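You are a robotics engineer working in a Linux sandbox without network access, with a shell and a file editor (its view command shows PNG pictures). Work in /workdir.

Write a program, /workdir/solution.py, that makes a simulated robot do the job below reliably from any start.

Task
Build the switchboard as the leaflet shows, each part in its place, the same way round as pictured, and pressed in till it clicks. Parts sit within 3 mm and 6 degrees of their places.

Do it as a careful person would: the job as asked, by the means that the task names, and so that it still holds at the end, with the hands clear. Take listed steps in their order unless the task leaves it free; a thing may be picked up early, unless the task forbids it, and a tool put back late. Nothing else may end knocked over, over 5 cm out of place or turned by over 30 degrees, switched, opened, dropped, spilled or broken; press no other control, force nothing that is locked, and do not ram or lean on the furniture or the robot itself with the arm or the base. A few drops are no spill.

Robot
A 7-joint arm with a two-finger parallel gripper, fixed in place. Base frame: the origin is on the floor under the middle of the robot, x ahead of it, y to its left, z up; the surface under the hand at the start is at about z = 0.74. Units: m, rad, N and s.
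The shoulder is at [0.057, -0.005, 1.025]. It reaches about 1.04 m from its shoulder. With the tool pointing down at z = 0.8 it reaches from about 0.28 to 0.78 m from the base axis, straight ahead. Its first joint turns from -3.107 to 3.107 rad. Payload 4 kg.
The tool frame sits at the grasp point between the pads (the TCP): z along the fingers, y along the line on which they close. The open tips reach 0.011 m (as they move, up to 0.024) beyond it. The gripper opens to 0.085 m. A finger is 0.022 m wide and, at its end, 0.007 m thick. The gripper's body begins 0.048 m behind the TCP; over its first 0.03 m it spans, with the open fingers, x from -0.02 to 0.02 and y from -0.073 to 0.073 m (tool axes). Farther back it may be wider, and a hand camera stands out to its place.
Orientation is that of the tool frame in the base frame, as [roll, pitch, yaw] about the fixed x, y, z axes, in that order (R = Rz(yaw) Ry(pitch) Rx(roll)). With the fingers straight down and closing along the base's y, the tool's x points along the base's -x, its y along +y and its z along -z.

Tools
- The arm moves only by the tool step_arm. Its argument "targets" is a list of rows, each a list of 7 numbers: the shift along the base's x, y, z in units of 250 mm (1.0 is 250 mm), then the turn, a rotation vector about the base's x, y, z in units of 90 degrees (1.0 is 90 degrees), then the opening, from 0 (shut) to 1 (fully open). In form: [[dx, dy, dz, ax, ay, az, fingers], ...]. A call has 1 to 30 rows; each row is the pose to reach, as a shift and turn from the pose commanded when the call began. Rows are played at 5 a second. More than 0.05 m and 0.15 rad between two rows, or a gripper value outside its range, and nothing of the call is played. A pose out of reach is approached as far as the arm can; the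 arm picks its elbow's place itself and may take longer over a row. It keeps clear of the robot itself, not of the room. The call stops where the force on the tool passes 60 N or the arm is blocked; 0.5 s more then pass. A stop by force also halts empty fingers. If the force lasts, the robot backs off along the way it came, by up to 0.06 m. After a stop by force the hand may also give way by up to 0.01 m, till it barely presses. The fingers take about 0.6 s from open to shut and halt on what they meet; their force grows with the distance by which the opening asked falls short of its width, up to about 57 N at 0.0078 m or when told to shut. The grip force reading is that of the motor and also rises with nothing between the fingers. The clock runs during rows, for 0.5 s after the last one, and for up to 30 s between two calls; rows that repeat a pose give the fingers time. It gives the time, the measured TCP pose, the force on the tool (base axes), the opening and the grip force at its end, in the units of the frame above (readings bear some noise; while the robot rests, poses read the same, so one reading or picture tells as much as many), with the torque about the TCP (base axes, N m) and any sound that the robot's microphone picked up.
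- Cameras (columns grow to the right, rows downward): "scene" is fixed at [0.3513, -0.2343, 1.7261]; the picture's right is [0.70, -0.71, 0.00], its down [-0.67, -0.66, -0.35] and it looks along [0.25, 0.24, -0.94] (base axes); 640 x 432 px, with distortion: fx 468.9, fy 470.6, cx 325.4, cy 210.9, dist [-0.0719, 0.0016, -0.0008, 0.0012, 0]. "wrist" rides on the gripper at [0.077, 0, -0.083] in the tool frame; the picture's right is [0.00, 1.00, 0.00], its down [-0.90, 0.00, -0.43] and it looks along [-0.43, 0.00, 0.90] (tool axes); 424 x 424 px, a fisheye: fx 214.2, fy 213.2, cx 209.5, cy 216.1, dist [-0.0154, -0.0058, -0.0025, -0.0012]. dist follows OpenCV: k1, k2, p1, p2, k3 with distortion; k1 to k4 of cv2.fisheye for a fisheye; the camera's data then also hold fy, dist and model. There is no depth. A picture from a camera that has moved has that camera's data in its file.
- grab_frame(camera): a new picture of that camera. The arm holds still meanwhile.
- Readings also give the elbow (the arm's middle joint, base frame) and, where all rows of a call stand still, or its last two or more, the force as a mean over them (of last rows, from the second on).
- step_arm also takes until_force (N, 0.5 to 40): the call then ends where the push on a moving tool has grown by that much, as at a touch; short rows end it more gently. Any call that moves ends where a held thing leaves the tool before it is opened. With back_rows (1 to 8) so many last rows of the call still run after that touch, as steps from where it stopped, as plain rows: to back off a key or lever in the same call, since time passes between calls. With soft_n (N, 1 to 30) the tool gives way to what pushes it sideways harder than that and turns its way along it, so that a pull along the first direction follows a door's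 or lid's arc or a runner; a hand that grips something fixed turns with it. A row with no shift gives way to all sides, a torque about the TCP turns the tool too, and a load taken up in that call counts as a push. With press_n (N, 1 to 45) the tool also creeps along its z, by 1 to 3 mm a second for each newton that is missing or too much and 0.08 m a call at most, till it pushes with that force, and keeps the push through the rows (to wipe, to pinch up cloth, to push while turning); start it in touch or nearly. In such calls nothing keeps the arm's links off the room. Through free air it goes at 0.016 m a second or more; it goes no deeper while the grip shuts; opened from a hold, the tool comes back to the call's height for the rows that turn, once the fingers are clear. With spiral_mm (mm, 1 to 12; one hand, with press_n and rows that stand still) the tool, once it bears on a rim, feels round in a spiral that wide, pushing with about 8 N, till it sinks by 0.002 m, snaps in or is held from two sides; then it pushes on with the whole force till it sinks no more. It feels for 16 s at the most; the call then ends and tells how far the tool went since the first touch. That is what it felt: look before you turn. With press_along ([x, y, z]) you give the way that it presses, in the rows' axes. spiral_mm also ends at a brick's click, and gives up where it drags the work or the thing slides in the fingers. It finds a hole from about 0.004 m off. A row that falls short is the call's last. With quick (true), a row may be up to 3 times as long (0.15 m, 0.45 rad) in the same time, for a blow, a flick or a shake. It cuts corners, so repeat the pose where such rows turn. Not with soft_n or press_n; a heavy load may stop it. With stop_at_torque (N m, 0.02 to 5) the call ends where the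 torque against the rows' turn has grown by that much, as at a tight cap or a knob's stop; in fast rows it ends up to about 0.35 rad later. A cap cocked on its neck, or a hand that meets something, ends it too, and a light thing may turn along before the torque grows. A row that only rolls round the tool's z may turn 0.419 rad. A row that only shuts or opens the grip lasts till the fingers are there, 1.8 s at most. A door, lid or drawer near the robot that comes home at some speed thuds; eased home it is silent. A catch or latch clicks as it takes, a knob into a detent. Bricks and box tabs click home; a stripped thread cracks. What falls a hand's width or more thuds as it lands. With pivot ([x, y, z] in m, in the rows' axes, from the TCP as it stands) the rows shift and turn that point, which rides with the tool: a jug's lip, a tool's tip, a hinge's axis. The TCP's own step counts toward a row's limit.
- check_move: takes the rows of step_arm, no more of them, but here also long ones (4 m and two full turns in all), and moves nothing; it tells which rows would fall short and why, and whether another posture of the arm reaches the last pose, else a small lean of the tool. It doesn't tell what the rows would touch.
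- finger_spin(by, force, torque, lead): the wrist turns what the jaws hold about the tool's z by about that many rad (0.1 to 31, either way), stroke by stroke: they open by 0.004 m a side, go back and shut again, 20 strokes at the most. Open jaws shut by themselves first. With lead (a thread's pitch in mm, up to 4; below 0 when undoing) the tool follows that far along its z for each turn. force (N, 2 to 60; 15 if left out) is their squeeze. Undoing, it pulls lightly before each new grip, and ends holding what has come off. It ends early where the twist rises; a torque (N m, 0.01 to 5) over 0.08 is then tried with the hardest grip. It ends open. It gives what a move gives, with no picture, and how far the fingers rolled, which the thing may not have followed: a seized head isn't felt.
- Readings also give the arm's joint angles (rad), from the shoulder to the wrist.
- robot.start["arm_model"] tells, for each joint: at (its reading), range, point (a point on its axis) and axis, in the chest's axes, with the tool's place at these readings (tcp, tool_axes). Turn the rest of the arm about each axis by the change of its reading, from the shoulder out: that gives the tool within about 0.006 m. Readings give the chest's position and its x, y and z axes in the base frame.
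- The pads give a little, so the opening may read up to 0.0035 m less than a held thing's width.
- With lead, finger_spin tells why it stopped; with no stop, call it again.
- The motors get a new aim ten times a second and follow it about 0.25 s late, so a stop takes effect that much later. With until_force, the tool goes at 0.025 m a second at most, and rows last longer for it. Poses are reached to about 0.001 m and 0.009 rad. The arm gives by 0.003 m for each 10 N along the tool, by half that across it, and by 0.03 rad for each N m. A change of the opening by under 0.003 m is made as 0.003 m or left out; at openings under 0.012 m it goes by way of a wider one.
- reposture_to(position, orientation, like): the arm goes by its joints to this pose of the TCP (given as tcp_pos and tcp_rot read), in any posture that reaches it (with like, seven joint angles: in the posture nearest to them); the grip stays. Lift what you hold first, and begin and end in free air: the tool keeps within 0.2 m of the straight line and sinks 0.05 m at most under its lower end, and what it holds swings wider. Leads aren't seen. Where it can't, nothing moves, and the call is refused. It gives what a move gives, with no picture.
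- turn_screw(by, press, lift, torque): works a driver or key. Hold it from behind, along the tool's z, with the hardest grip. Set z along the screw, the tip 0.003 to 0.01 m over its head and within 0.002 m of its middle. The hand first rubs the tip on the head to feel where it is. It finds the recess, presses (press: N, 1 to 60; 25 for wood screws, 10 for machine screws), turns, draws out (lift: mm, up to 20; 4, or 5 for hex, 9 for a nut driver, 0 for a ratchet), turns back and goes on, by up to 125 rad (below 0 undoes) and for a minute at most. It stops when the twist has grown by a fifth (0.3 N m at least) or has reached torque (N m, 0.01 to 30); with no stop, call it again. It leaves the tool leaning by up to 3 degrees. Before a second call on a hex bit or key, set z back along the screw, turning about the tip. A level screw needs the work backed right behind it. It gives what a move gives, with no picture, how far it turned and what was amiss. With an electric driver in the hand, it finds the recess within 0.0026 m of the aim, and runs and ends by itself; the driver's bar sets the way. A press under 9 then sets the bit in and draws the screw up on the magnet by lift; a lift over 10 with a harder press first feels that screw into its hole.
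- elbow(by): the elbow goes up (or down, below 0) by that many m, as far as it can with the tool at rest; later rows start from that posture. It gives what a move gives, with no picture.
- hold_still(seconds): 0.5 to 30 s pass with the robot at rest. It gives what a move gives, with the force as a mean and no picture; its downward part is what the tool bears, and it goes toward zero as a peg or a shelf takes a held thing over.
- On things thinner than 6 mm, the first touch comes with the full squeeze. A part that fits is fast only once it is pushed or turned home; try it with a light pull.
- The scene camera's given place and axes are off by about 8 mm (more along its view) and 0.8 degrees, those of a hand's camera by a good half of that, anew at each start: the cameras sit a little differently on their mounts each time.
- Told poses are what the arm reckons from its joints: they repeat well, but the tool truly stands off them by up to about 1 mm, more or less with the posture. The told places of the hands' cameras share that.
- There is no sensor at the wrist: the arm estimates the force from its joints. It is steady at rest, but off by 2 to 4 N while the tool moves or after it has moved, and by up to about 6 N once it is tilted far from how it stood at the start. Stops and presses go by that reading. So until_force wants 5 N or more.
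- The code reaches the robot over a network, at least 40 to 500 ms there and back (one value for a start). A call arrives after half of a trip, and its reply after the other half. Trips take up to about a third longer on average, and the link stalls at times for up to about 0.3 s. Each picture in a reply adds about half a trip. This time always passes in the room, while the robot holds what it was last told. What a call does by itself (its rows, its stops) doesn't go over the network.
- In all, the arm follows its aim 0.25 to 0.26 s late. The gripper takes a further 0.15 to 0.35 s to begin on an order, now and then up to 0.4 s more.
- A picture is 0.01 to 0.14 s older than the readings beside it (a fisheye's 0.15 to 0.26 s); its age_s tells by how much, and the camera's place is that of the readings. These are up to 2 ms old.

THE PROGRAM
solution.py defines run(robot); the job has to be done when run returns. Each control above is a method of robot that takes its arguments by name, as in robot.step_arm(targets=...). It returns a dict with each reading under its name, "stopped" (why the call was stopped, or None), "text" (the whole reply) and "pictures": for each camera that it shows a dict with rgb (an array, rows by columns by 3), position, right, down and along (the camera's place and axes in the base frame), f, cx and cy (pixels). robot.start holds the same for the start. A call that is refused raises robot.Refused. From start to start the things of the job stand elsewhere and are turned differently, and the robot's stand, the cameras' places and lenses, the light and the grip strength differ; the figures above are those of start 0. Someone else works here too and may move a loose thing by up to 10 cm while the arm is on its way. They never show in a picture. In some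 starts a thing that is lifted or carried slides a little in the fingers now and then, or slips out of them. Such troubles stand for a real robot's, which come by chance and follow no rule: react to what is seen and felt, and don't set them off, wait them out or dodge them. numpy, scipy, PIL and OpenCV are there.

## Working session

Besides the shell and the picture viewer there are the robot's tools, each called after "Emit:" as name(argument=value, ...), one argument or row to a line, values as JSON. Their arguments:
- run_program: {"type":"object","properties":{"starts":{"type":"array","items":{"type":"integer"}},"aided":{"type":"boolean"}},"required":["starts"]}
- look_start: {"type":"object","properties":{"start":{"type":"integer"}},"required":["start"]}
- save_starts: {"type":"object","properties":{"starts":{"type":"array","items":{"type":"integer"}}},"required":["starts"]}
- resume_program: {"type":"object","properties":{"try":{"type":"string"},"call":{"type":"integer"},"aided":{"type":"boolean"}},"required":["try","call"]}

Start 0 reads:
time_s: 0.0
tcp_pos: [0.4476, 0.1061, 1.1025]
tcp_rot: [-3.141, 0.0, -3.142]
wrist_force: [0.0, 0.0, 0.0]
torque: [0.0, 0.0, 0.0]
grip_width: 0.0851
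grasp_force: 0.1
joint angles: [-0.515, 0.428, -1.204, 1.41, 0.398, 1.569, 2.484]
elbow: [0.2029, -0.091, 1.4102]
chest position: [-0.0, -0.0, 1.0248]
chest axes: [[1.0, 0.0004, 0.0], [-0.0004, 1.0, 0.0], [0.0, 0.0, 1.0]]
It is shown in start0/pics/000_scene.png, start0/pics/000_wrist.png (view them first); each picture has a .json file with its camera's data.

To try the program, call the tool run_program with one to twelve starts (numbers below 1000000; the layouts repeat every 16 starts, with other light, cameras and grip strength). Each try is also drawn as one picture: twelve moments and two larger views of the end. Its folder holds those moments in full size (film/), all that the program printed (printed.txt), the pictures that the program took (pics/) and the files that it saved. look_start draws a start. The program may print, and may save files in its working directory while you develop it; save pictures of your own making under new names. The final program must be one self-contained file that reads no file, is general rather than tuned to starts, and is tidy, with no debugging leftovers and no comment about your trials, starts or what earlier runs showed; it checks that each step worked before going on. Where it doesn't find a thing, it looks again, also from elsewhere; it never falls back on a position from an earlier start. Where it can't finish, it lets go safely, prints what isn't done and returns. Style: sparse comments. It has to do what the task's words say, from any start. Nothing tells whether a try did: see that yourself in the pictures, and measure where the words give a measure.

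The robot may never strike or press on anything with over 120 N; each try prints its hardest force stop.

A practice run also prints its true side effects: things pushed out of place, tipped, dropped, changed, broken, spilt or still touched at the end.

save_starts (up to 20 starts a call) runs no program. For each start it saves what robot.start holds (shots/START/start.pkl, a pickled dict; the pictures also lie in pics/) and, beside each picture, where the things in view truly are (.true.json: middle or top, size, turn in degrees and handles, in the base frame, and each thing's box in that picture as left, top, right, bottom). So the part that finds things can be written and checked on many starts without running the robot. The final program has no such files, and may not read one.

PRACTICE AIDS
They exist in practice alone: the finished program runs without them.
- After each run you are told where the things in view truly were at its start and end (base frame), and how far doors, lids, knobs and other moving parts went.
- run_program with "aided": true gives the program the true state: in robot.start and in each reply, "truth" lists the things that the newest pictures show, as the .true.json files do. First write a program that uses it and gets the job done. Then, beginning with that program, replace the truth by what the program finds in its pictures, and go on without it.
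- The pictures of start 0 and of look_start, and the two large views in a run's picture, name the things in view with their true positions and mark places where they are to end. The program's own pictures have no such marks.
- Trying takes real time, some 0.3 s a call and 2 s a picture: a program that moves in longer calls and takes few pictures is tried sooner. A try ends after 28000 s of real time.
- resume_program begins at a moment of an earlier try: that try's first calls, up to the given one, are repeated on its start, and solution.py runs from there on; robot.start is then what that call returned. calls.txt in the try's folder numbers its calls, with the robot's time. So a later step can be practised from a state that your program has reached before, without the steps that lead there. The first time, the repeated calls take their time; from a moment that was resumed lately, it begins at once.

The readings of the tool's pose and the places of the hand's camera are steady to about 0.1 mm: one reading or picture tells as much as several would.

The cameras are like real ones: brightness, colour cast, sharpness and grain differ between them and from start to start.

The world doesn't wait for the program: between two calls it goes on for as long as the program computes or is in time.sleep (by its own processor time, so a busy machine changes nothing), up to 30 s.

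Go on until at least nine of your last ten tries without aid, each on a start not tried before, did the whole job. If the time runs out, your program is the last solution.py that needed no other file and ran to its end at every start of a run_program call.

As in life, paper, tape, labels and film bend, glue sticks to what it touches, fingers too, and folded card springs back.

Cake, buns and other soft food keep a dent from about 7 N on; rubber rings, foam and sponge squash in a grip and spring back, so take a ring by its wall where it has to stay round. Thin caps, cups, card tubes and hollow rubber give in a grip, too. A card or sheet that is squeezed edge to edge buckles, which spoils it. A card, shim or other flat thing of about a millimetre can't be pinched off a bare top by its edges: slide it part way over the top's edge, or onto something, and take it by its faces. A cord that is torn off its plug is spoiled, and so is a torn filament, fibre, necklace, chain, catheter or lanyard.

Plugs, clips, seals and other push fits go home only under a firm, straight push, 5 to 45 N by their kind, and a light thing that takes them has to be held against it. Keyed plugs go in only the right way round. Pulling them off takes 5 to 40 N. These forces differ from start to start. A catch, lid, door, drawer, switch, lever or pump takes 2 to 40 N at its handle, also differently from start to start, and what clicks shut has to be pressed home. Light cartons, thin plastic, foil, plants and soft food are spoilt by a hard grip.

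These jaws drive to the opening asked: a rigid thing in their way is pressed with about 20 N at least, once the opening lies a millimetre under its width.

```bash
cd /workdir; ls -laR . | head -50; cat start0/pics/*.json; nproc; free -g; python3 -c "import cv2, scipy, numpy, sys; print(cv2.__version__, scipy.__version__, numpy.__version__, sys.version)"
```

```text
.:
total 16
drwxr-xr-x  4 agent agent 4096 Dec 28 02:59 .
drwxr-xr-x 22 root  root  4096 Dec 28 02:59 ..
drwxr-xr-x  2 agent agent 4096 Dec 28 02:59 pics
drwxr-xr-x  3 agent agent 4096 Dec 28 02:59 start0

./pics:
total 8
drwxr-xr-x 2 agent agent 4096 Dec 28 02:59 .
drwxr-xr-x 4 agent agent 4096 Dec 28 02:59 ..

./start0:
total 12
drwxr-xr-x 3 agent agent 4096 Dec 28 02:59 .
drwxr-xr-x 4 agent agent 4096 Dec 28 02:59 ..
drwxr-xr-x 2 agent agent 4096 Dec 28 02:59 pics

./start0/pics:
total 664
drwxr-xr-x 2 agent agent   4096 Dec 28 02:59 .
drwxr-xr-x 3 agent agent   4096 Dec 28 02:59 ..
-rw-r--r-- 1 agent agent    278 Jan  1  1970 000_scene.json
-rw-r--r-- 1 agent agent 370394 Jan  1  1970 000_scene.png
-rw-r--r-- 1 agent agent    273 Jan  1  1970 000_wrist.json
-rw-r--r-- 1 agent agent 288856 Jan  1  1970 000_wrist.png
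{"position": [0.3513, -0.2343, 1.7261], "right": [0.6999, -0.7143, 0.0], "down": [-0.6703, -0.6568, -0.3453], "along": [0.2466, 0.2416, -0.9385], "f": 468.9, "cx": 325.4, "cy": 210.9, "fy": 470.6, "dist": [-0.0719, 0.0016, -0.0008, 0.0012, 0], "model": "radial", "age_s": 0.074}{"position": [0.3709, 0.106, 1.1866], "right": [0.0006, 1.0, 0.0019], "down": [0.9028, -0.0014, 0.4301], "along": [0.4301, 0.0014, -0.9028], "f": 214.2, "cx": 209.5, "cy": 216.1, "fy": 213.2, "dist": [-0.0154, -0.0058, -0.0025, -0.0012], "model": "fisheye", "age_s": 0.223}2
               total        used        free      shared  buff/cache   available
Mem:               3           0           3           0           0           3
Swap:              0           0           0
4.12.0 1.16.1 2.3.5 3.13.15 (main, Aug  5 2026, 12:25:43) [GCC 15.3.0]
```

View /workdir/start0/pics/000_scene.png

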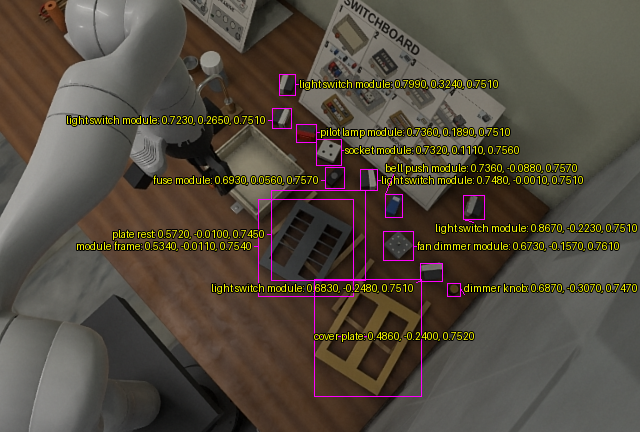

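View /workdir/start0/pics/000_wrist.png

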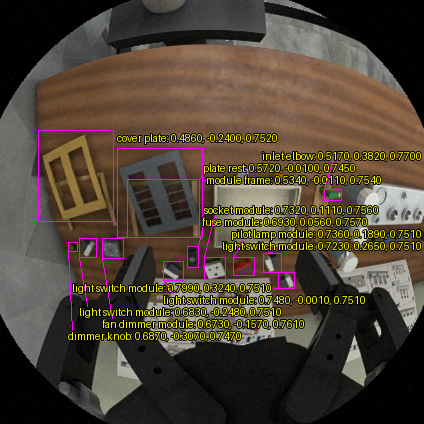

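Emit:
save_starts(
  starts=[0,1,2,3,4,5,6,7,8,9,10,11,12,13,14,15],
)

```text
shots/0: start.pkl, pics/000_scene.true.json, pics/000_wrist.true.json
shots/1: start.pkl, pics/000_scene.true.json, pics/000_wrist.true.json
shots/2: start.pkl, pics/000_scene.true.json, pics/000_wrist.true.json
shots/3: start.pkl, pics/000_scene.true.json, pics/000_wrist.true.json
shots/4: start.pkl, pics/000_scene.true.json, pics/000_wrist.true.json
shots/5: start.pkl, pics/000_scene.true.json, pics/000_wrist.true.json
shots/6: start.pkl, pics/000_scene.true.json, pics/000_wrist.true.json
shots/7: start.pkl, pics/000_scene.true.json, pics/000_wrist.true.json
shots/8: start.pkl, pics/000_scene.true.json, pics/000_wrist.true.json
shots/9: start.pkl, pics/000_scene.true.json, pics/000_wrist.true.json
shots/10: start.pkl, pics/000_scene.true.json, pics/000_wrist.true.json
shots/11: start.pkl, pics/000_scene.true.json, pics/000_wrist.true.json
shots/12: start.pkl, pics/000_scene.true.json, pics/000_wrist.true.json
shots/13: start.pkl, pics/000_scene.true.json, pics/000_wrist.true.json
shots/14: start.pkl, pics/000_scene.true.json, pics/000_wrist.true.json
shots/15: start.pkl, pics/000_scene.true.json, pics/000_wrist.true.json
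```

```bash
cd /workdir; ls -R shots/0; cat shots/0/pics/000_scene.true.json; echo; cat shots/0/pics/000_wrist.true.json; python3 -c "
import pickle
s=pickle.load(open('shots/0/start.pkl','rb'))
for k,v in s.items():
    if k!='pictures': print(k,':',v)
for k,v in s['pictures'].items():
    print(k,{a:(b if a!='rgb' else b.shape) for a,b in v.items()})
"
```

```text
shots/0:
pics
start.pkl

shots/0/pics:
000_scene.json
000_scene.png
000_scene.true.json
000_wrist.json
000_wrist.png
000_wrist.true.json
{"time_s": 0.0, "things": [{"name": "module frame", "centre": [0.534, -0.011, 0.754], "size": [0.175, 0.141, 0.008], "yaw": -165.0, "tilt": 0, "foot_top_z": [0.75, 0.758], "box": [258, 199, 353, 296]}, {"name": "light switch module", "centre": [0.723, 0.265, 0.751], "size": [0.022, 0.044, 0.035], "yaw": 113.0, "tilt": 85, "foot_top_z": [0.738, 0.763], "box": [272, 108, 291, 128]}, {"name": "light switch module", "centre": [0.799, 0.324, 0.751], "size": [0.022, 0.044, 0.035], "yaw": -60.0, "tilt": 85, "foot_top_z": [0.738, 0.763], "box": [279, 74, 295, 95]}, {"name": "light switch module", "centre": [0.748, -0.001, 0.751], "size": [0.022, 0.044, 0.035], "yaw": 137.0, "tilt": 85, "foot_top_z": [0.738, 0.763], "box": [360, 169, 377, 190]}, {"name": "light switch module", "centre": [0.683, -0.248, 0.751], "size": [0.022, 0.044, 0.035], "yaw": -131.0, "tilt": 85, "foot_top_z": [0.738, 0.763], "box": [420, 263, 442, 281]}, {"name": "fan dimmer module", "centre": [0.673, -0.157, 0.761], "size": [0.044, 0.044, 0.042], "yaw": -93.0, "tilt": 0, "foot_top_z": [0.74, 0.782], "box": [383, 231, 413, 260]}, {"name": "pilot lamp module", "centre": [0.736, 0.189, 0.751], "size": [0.022, 0.044, 0.034], "yaw": 31.0, "tilt": 85, "foot_top_z": [0.738, 0.763], "box": [296, 124, 316, 142]}, {"name":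 "fuse module", "centre": [0.693, 0.056, 0.757], "size": [0.022, 0.044, 0.034], "yaw": -88.0, "tilt": 0, "foot_top_z": [0.74, 0.774], "box": [325, 167, 344, 188]}, {"name": "bell push module", "centre": [0.736, -0.088, 0.757], "size": [0.022, 0.044, 0.035], "yaw": -72.0, "tilt": 0, "foot_top_z": [0.74, 0.775], "box": [385, 194, 402, 217]}, {"name": "light switch module", "centre": [0.867, -0.223, 0.751], "size": [0.022, 0.044, 0.035], "yaw": -71.0, "tilt": 85, "foot_top_z": [0.738, 0.763], "box": [463, 195, 484, 219]}, {"name": "socket module", "centre": [0.732, 0.111, 0.756], "size": [0.044, 0.044, 0.032], "yaw": -71.0, "tilt": 0, "foot_top_z": [0.74, 0.772], "box": [316, 139, 341, 165]}, {"name": "dimmer knob", "centre": [0.687, -0.307, 0.747], "size": [0.024, 0.024, 0.015], "yaw": -91.0, "tilt": 0, "foot_top_z": [0.74, 0.755], "box": [447, 283, 460, 296]}, {"name": "cover plate", "centre": [0.486, -0.24, 0.752], "size": [0.184, 0.15, 0.008], "yaw": 12.0, "tilt": 4, "foot_top_z": [0.74, 0.765], "box": [314, 279, 421, 396]}, {"name": "plate rest", "centre": [0.572, -0.01, 0.745], "size": [0.162, 0.14, 0.01], "yaw": -90.0, "tilt": 0, "foot_top_z": [0.74, 0.75], "box": [271, 190, 365, 280]}, {"name": "inlet elbow", "centre": [0.517, 0.382, 0.77], "size": [0.034, 0.017, 0.04], "yaw": -90.0, "tilt": 0, "foot_top_z": [0.75, 0.79]}]}
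{"time_s": 0.0, "things": [{"name": "module frame", "centre": [0.534, -0.011, 0.754], "size": [0.175, 0.141, 0.008], "yaw": -165.0, "tilt": 0, "foot_top_z": [0.75, 0.758], "box": [117, 148, 202, 237]}, {"name": "light switch module", "centre": [0.723, 0.265, 0.751], "size": [0.022, 0.044, 0.035], "yaw": 113.0, "tilt": 85, "foot_top_z": [0.738, 0.763], "box": [263, 253, 281, 272]}, {"name": "light switch module", "centre": [0.799, 0.324, 0.751], "size": [0.022, 0.044, 0.035], "yaw": -60.0, "tilt": 85, "foot_top_z": [0.738, 0.763], "box": [278, 272, 294, 288]}, {"name": "light switch module", "centre": [0.748, -0.001, 0.751], "size": [0.022, 0.044, 0.035], "yaw": 137.0, "tilt": 85, "foot_top_z": [0.738, 0.763], "box": [163, 261, 183, 280]}, {"name": "light switch module", "centre": [0.683, -0.248, 0.751], "size": [0.022, 0.044, 0.035], "yaw": -131.0, "tilt": 85, "foot_top_z": [0.738, 0.763], "box": [79, 238, 96, 257]}, {"name": "fan dimmer module", "centre": [0.673, -0.157, 0.761], "size": [0.044, 0.044, 0.042], "yaw": -93.0, "tilt": 0, "foot_top_z": [0.74, 0.782], "box": [102, 238, 123, 258]}, {"name": "pilot lamp module", "centre": [0.736, 0.189, 0.751], "size": [0.022, 0.044, 0.034], "yaw": 31.0, "tilt": 85, "foot_top_z": [0.738, 0.763], "box": [233, 257, 254, 275]}, {"name": "fuse module", "centre": [0.693, 0.056, 0.757], "size": [0.022, 0.044, 0.034], "yaw": -88.0, "tilt": 0, "foot_top_z": [0.74, 0.774], "box": [187, 246, 198, 267]}, {"name": "bell push module", "centre": [0.736, -0.088, 0.757], "size": [0.022, 0.044, 0.035], "yaw": -72.0, "tilt": 0, "foot_top_z": [0.74, 0.775]}, {"name": "light switch module", "centre": [0.867, -0.223, 0.751], "size": [0.022, 0.044, 0.035], "yaw": -71.0, "tilt": 85, "foot_top_z": [0.738, 0.763]}, {"name": "socket module", "centre": [0.732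, 0.111, 0.756], "size": [0.044, 0.044, 0.032], "yaw": -71.0, "tilt": 0, "foot_top_z": [0.74, 0.772], "box": [204, 257, 225, 279]}, {"name": "dimmer knob", "centre": [0.687, -0.307, 0.747], "size": [0.024, 0.024, 0.015], "yaw": -91.0, "tilt": 0, "foot_top_z": [0.74, 0.755], "box": [68, 242, 77, 251]}, {"name": "cover plate", "centre": [0.486, -0.24, 0.752], "size": [0.184, 0.15, 0.008], "yaw": 12.0, "tilt": 4, "foot_top_z": [0.74, 0.765], "box": [38, 130, 113, 221]}, {"name": "plate rest", "centre": [0.572, -0.01, 0.745], "size": [0.162, 0.14, 0.01], "yaw": -90.0, "tilt": 0, "foot_top_z": [0.74, 0.75], "box": [127, 179, 199, 237]}, {"name": "inlet elbow", "centre": [0.517, 0.382, 0.77], "size": [0.034, 0.017, 0.04], "yaw": -90.0, "tilt": 0, "foot_top_z": [0.75, 0.79], "box": [324, 189, 341, 200]}]}stopped : None
text : time_s: 0.0
tcp_pos: [0.4476, 0.1061, 1.1025]
tcp_rot: [-3.141, 0.0, -3.142]
wrist_force: [0.0, 0.0, 0.0]
torque: [0.0, 0.0, 0.0]
grip_width: 0.0851
grasp_force: 0.1
joint angles: [-0.515, 0.428, -1.204, 1.41, 0.398, 1.569, 2.484]
elbow: [0.2029, -0.091, 1.4102]
chest position: [-0.0, -0.0, 1.0248]
chest axes: [[1.0, 0.0004, 0.0], [-0.0004, 1.0, 0.0], [0.0, 0.0, 1.0]]
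time_s : 0.0
tcp_pos : [0.4476, 0.1061, 1.1025]
tcp_rot : [-3.141, 0.0, -3.142]
wrist_force : [0.0, 0.0, 0.0]
torque : [0.0, 0.0, 0.0]
grip_width : 0.0851
grasp_force : 0.1
joint angles : [-0.515, 0.428, -1.204, 1.41, 0.398, 1.569, 2.484]
elbow : [0.2029, -0.091, 1.4102]
chest position : [-0.0, -0.0, 1.0248]
chest axes : [[1.0, 0.0004, 0.0], [-0.0004, 1.0, 0.0], [0.0, 0.0, 1.0]]
arm_model : {'at': [-0.514, 0.4283, -1.2048, 1.41023, 0.39846, 1.56923, 2.48343], 'range': [[-3.05433, 3.05433], [-2.19911, 2.19911], [-3.05433, 3.05433], [0.03491, 2.53073], [-3.05433, 3.05433], [-2.04204, 2.04204], [-3.05433, 3.05433]], 'point': [[0.06, 0.0, -0.1284], [0.0574, -0.0047, 0.0], [0.1303, -0.0532, 0.1914], [0.2028, -0.0915, 0.3852], [0.3641, 0.0407, 0.3874], [0.4477, 0.1056, 0.3873], [0.4477, 0.1058, 0.2198]], 'axis': [[0.0, 0.0, 1.0], [0.4917, 0.8708, 0.0], [-0.3617, 0.2042, -0.9097], [-0.5636, 0.7293, 0.3879], [-0.7909, -0.6119, 0.0013], [-0.6119, 0.7909, -0.0001], [-0.0003, -0.0001, 1.0]], 'slides': [False, False, False, False, False, False, False], 'tcp': [0.4477, 0.1058, 0.0778], 'tool_axes': [[-1.0, -0.0003, -0.0003], [-0.0003, 1.0, 0.0001], [0.0003, 0.0001, -1.0]]}
scene {'position': array([ 0.3513, -0.2343,  1.7261]), 'right': array([ 0.6999, -0.7143,  0.    ]), 'down': array([-0.6703, -0.6568, -0.3453]), 'along': array([ 0.2466,  0.2416, -0.9385]), 'f': 468.9, 'cx': 325.4, 'cy': 210.9, 'fy': 470.6, 'dist': array([-0.0719,  0.0016, -0.0008,  0.0012,  0.    ]), 'model': 'radial', 'age_s': 0.074, 'rgb': (432, 640, 3)}
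wrist {'position': array([0.3709, 0.106 , 1.1866]), 'right': array([6.0e-04, 1.0e+00, 1.9e-03]), 'down': array([ 0.9028, -0.0014,  0.4301]), 'along': array([ 0.4301,  0.0014, -0.9028]), 'f': 214.2, 'cx': 209.5, 'cy': 216.1, 'fy': 213.2, 'dist': array([-0.0154, -0.0058, -0.0025, -0.0012]), 'model': 'fisheye', 'age_s': 0.223, 'rgb': (424, 424, 3)}
```

```bash
cd /workdir; mkdir -p v; python3 -c "
import cv2
for s in [0,1,2,3]:
    im=cv2.imread(f'shots/{s}/pics/000_scene.png')
    print(im.shape)
    cv2.imwrite(f'v/s{s}.png',cv2.resize(im,None,fx=2.4,fy=2.4,interpolation=cv2.INTER_CUBIC))
"
```

```text
(432, 640, 3)
(432, 640, 3)
(432, 640, 3)
(432, 640, 3)
```

View /workdir/v/s0.png

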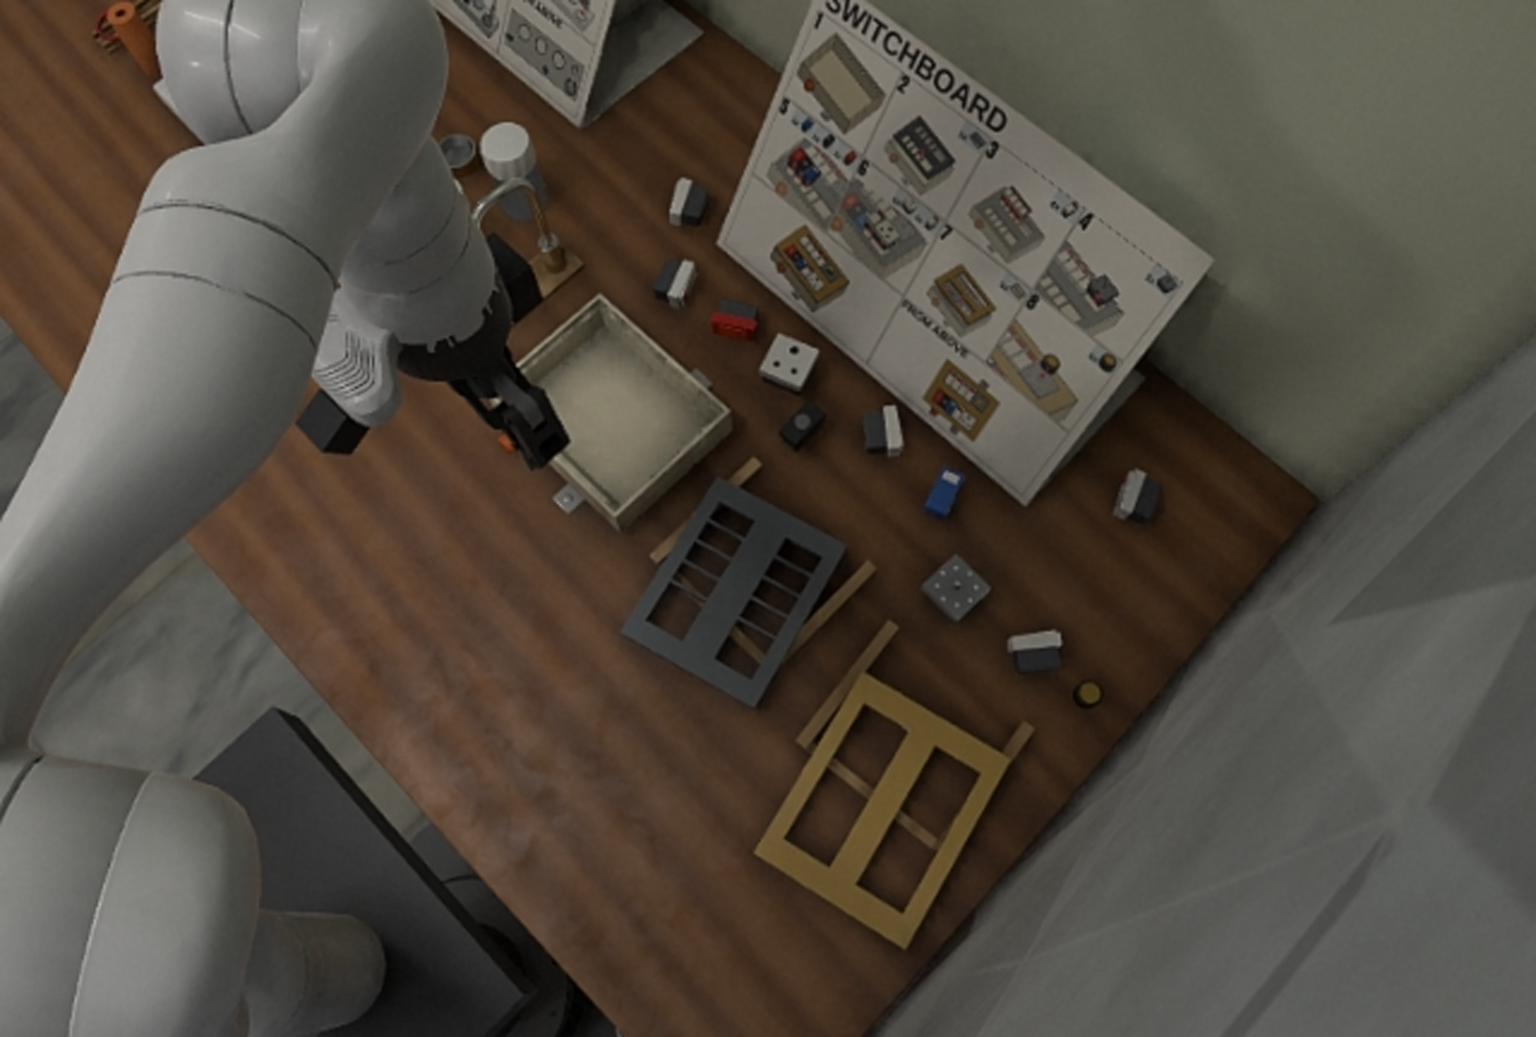

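View /workdir/v/s1.png

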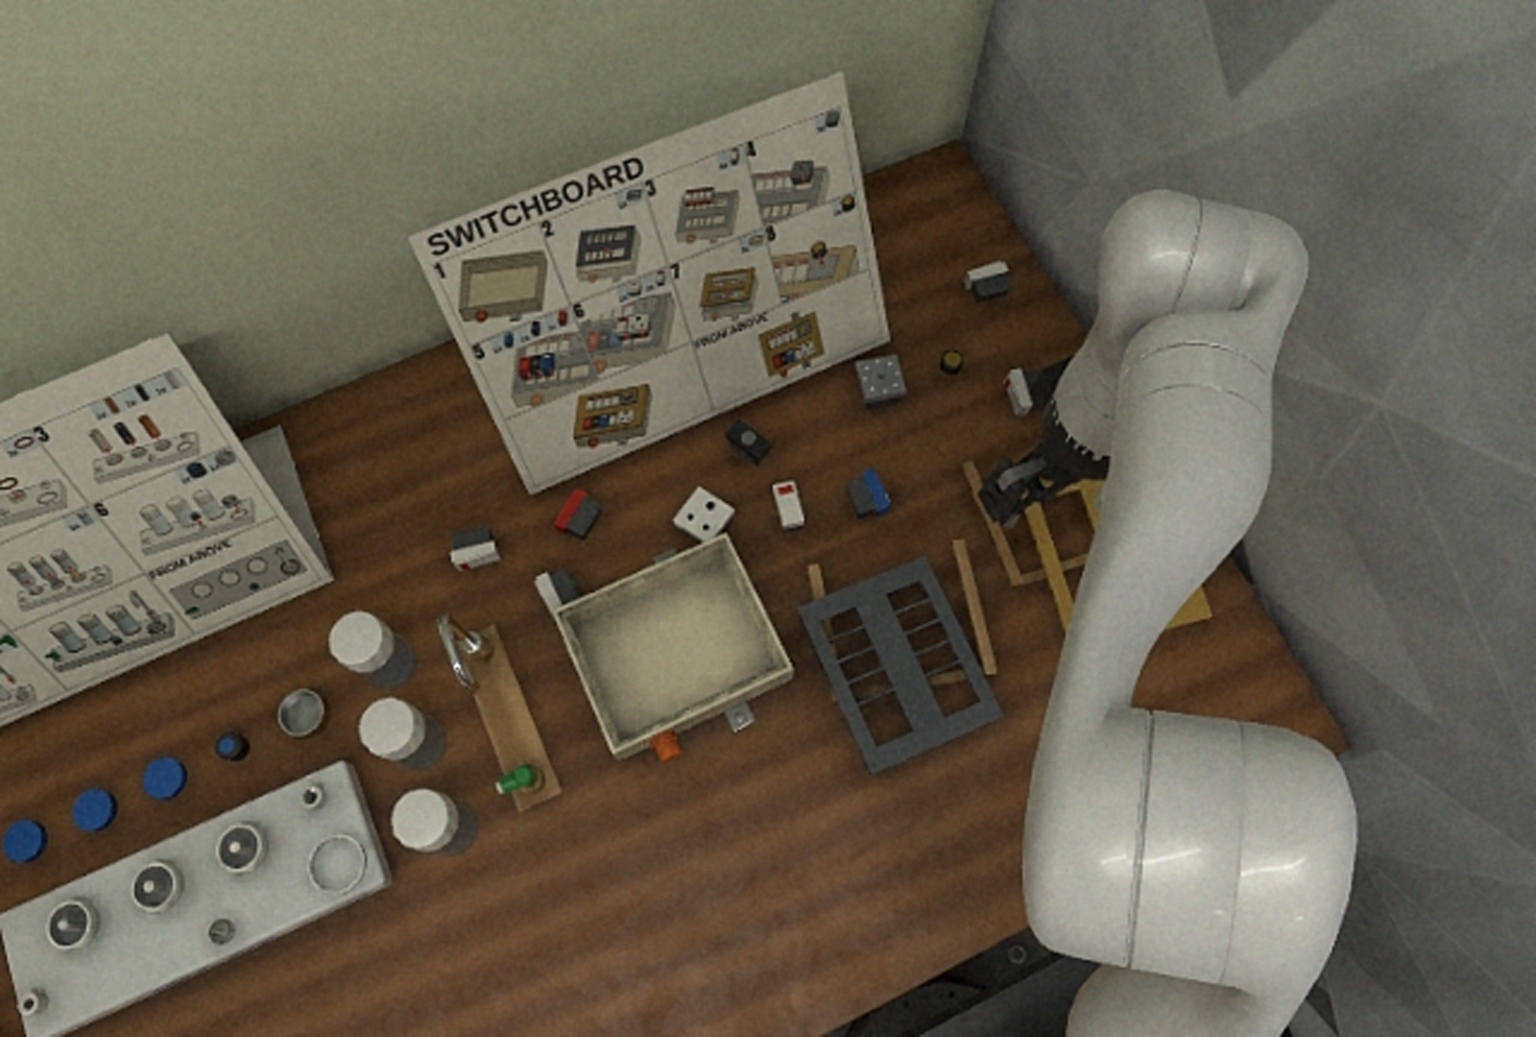

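```bash
cd /workdir; python3 -c "
import cv2, numpy as np
for g in range(4):
    ims=[cv2.imread(f'shots/{s}/pics/000_scene.png') for s in range(4*g,4*g+4)]
    im=np.vstack([np.hstack(ims[:2]),np.hstack(ims[2:])])
    cv2.imwrite(f'v/g{g}.png',cv2.resize(im,None,fx=1.3,fy=1.3,interpolation=cv2.INTER_CUBIC))
"
python3 - <<'E'
import json,pickle
for s in range(16):
    st=pickle.load(open(f'/workdir/shots/{s}/start.pkl','rb'))
    print('==',s,st['tcp_pos'],st['chest position'],st['pictures']['scene']['position'])
    t=json.load(open(f'/workdir/shots/{s}/pics/000_scene.true.json'))['things']
    if s<4:
      for o in t: print('  ',o['name'],o['centre'],o['size'],o['yaw'],o['tilt'],o['foot_top_z'])
E
```

```text
== 0 [0.4476, 0.1061, 1.1025] [-0.0, -0.0, 1.0248] [ 0.3513 -0.2343  1.7261]
   module frame [0.534, -0.011, 0.754] [0.175, 0.141, 0.008] -165.0 0 [0.75, 0.758]
   light switch module [0.723, 0.265, 0.751] [0.022, 0.044, 0.035] 113.0 85 [0.738, 0.763]
   light switch module [0.799, 0.324, 0.751] [0.022, 0.044, 0.035] -60.0 85 [0.738, 0.763]
   light switch module [0.748, -0.001, 0.751] [0.022, 0.044, 0.035] 137.0 85 [0.738, 0.763]
   light switch module [0.683, -0.248, 0.751] [0.022, 0.044, 0.035] -131.0 85 [0.738, 0.763]
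   fan dimmer module [0.673, -0.157, 0.761] [0.044, 0.044, 0.042] -93.0 0 [0.74, 0.782]
   pilot lamp module [0.736, 0.189, 0.751] [0.022, 0.044, 0.034] 31.0 85 [0.738, 0.763]
   fuse module [0.693, 0.056, 0.757] [0.022, 0.044, 0.034] -88.0 0 [0.74, 0.774]
   bell push module [0.736, -0.088, 0.757] [0.022, 0.044, 0.035] -72.0 0 [0.74, 0.775]
   light switch module [0.867, -0.223, 0.751] [0.022, 0.044, 0.035] -71.0 85 [0.738, 0.763]
   socket module [0.732, 0.111, 0.756] [0.044, 0.044, 0.032] -71.0 0 [0.74, 0.772]
   dimmer knob [0.687, -0.307, 0.747] [0.024, 0.024, 0.015] -91.0 0 [0.74, 0.755]
   cover plate [0.486, -0.24, 0.752] [0.184, 0.15, 0.008] 12.0 4 [0.74, 0.765]
   plate rest [0.572, -0.01, 0.745] [0.162, 0.14, 0.01] -90.0 0 [0.74, 0.75]
   inlet elbow [0.517, 0.382, 0.77] [0.034, 0.017, 0.04] -90.0 0 [0.75, 0.79]
== 1 [0.4983, -0.2168, 1.0016] [-0.0, -0.0001, 1.0249] [0.3131 0.1309 1.7925]
   module frame [0.468, -0.091, 0.751] [0.175, 0.141, 0.008] 178.0 3 [0.743, 0.759]
   light switch module [0.756, 0.242, 0.751] [0.022, 0.044, 0.035] -10.0 85 [0.738, 0.763]
   light switch module [0.674, 0.181, 0.751] [0.022, 0.044, 0.035] -88.0 85 [0.738, 0.763]
   light switch module [0.656, -0.062, 0.757] [0.022, 0.044, 0.035] -102.0 0 [0.74, 0.775]
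   light switch module [0.669, -0.351, 0.751] [0.022, 0.044, 0.035] -104.0 85 [0.738, 0.763]
   fan dimmer module [0.742, -0.212, 0.761] [0.044, 0.044, 0.042] -14.0 0 [0.74, 0.782]
   pilot lamp module [0.742, 0.133, 0.751] [0.022, 0.044, 0.034] -143.0 85 [0.738, 0.763]
   fuse module [0.737, -0.056, 0.757] [0.022, 0.044, 0.034] -64.0 0 [0.74, 0.774]
   bell push module [0.636, -0.143, 0.751] [0.022, 0.044, 0.035] 84.0 85 [0.738, 0.763]
   light switch module [0.804, -0.382, 0.751] [0.022, 0.044, 0.035] 172.0 85 [0.738, 0.763]
   socket module [0.681, 0.02, 0.756] [0.044, 0.044, 0.032] -150.0 0 [0.74, 0.772]
   dimmer knob [0.735, -0.297, 0.747] [0.024, 0.024, 0.015] -23.0 0 [0.74, 0.755]
   cover plate [0.477, -0.342, 0.75] [0.184, 0.15, 0.008] 169.0 4 [0.74, 0.759]
   plate rest [0.507, -0.114, 0.745] [0.162, 0.14, 0.01] -105.0 0 [0.74, 0.75]
   plate rest [0.546, -0.32, 0.745] [0.162, 0.14, 0.01] -97.0 0 [0.74, 0.75]
== 2 [0.4469, 0.1074, 1.1023] [-0.0001, -0.0, 1.0247] [0.1706 0.5664 1.5902]
   module frame [0.449, -0.018, 0.754] [0.175, 0.141, 0.008] 169.0 5 [0.74, 0.768]
   light switch module [0.7, 0.237, 0.751] [0.022, 0.044, 0.035] -103.0 85 [0.738, 0.763]
   light switch module [0.748, 0.174, 0.751] [0.022, 0.044, 0.035] 0.0 85 [0.738, 0.763]
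   light switch module [0.665, 0.127, 0.757] [0.022, 0.044, 0.035] 10.0 0 [0.74, 0.775]
   light switch module [0.723, 0.039, 0.751] [0.022, 0.044, 0.035] 102.0 85 [0.738, 0.763]
   fan dimmer module [0.856, -0.28, 0.761] [0.044, 0.044, 0.042] -126.0 0 [0.74, 0.782]
   pilot lamp module [0.777, 0.34, 0.751] [0.022, 0.044, 0.034] 176.0 85 [0.738, 0.763]
   fuse module [0.645, -0.056, 0.751] [0.022, 0.044, 0.034] 128.0 85 [0.738, 0.763]
   bell push module [0.729, -0.068, 0.757] [0.022, 0.044, 0.035] -78.0 0 [0.74, 0.775]
   light switch module [0.745, -0.17, 0.751] [0.022, 0.044, 0.035] 85.0 85 [0.738, 0.763]
   socket module [0.727, 0.104, 0.756] [0.044, 0.044, 0.032] -82.0 0 [0.74, 0.772]
   dimmer knob [0.709, -0.262, 0.747] [0.024, 0.024, 0.015] 72.0 0 [0.74, 0.755]
   cover plate [0.591, -0.236, 0.754] [0.184, 0.15, 0.008] -92.0 0 [0.75, 0.758]
   plate rest [0.514, -0.017, 0.745] [0.162, 0.14, 0.01] -83.0 0 [0.74, 0.75]
   inlet elbow [0.517, 0.382, 0.77] [0.034, 0.017, 0.04] -90.0 0 [0.75, 0.79]
== 3 [0.3465, -0.3024, 1.0617] [0.0001, 0.0001, 1.0248] [0.2601 0.386  1.6339]
   module frame [0.474, -0.089, 0.751] [0.175, 0.141, 0.008] 170.0 4 [0.74, 0.762]
   light switch module [0.729, 0.135, 0.757] [0.022, 0.044, 0.035] -86.0 0 [0.74, 0.775]
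   light switch module [0.682, -0.029, 0.751] [0.022, 0.044, 0.035] 70.0 85 [0.738, 0.763]
   light switch module [0.742, -0.148, 0.751] [0.022, 0.044, 0.035] -39.0 85 [0.738, 0.763]
   light switch module [0.705, -0.421, 0.751] [0.022, 0.044, 0.035] 72.0 85 [0.738, 0.763]
   fan dimmer module [0.738, 0.072, 0.761] [0.044, 0.044, 0.042] -60.0 0 [0.74, 0.782]
   pilot lamp module [0.71, 0.222, 0.751] [0.022, 0.044, 0.034] 95.0 85 [0.738, 0.763]
   fuse module [0.72, 0.277, 0.751] [0.022, 0.044, 0.034] 66.0 85 [0.738, 0.763]
   bell push module [0.818, -0.293, 0.751] [0.022, 0.044, 0.035] 123.0 85 [0.738, 0.763]
   light switch module [0.717, -0.296, 0.751] [0.022, 0.044, 0.035] 66.0 85 [0.738, 0.763]
   socket module [0.791, 0.266, 0.756] [0.044, 0.044, 0.032] 65.0 0 [0.74, 0.772]
   dimmer knob [0.888, -0.301, 0.747] [0.024, 0.024, 0.015] -76.0 0 [0.74, 0.755]
   cover plate [0.541, -0.334, 0.754] [0.184, 0.15, 0.008] 16.0 0 [0.75, 0.758]
   plate rest [0.572, -0.32, 0.745] [0.162, 0.14, 0.01] -90.0 0 [0.74, 0.75]
   plate rest [0.553, -0.13, 0.745] [0.162, 0.14, 0.01] -99.0 0 [0.74, 0.75]
== 4 [0.417, 0.1576, 1.0809] [0.0, 0.0001, 1.0248] [ 0.3163 -0.1919  1.7633]
== 5 [0.367, 0.2675, 1.0665] [-0.0, -0.0, 1.0249] [0.3693 0.4999 1.6543]
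== 6 [0.526, 0.1486, 1.0004] [0.0001, -0.0, 1.0248] [ 0.3663 -0.209   1.7692]
== 7 [0.4536, 0.0745, 1.088] [0.0001, 0.0, 1.0249] [ 0.3409 -0.0912  1.7918]
== 8 [0.4158, 0.0795, 1.0748] [0.0, -0.0001, 1.0251] [ 0.3696 -0.002   1.7897]
== 9 [0.46, 0.0048, 1.098] [0.0002, 0.0001, 1.0246] [0.3534 0.1361 1.7973]
== 10 [0.3735, -0.2681, 1.0165] [-0.0001, 0.0002, 1.0249] [ 0.2139 -0.0047  2.1107]
== 11 [0.3472, 0.3011, 1.0384] [0.0, 0.0, 1.0247] [ 0.3445 -0.0465  1.7598]
== 12 [0.2589, -0.352, 1.0957] [0.0001, -0.0002, 1.0247] [ 0.308  -0.0909  1.7675]
== 13 [0.3871, -0.3328, 0.9972] [0.0001, -0.0001, 1.0248] [0.2707 0.0635 1.7886]
== 14 [0.412, -0.2037, 1.1032] [-0.0001, -0.0001, 1.0248] [0.0965 0.8697 1.8503]
== 15 [0.5108, 0.1438, 1.0334] [0.0001, -0.0001, 1.0248] [ 0.233  -0.2368  1.7947]
```

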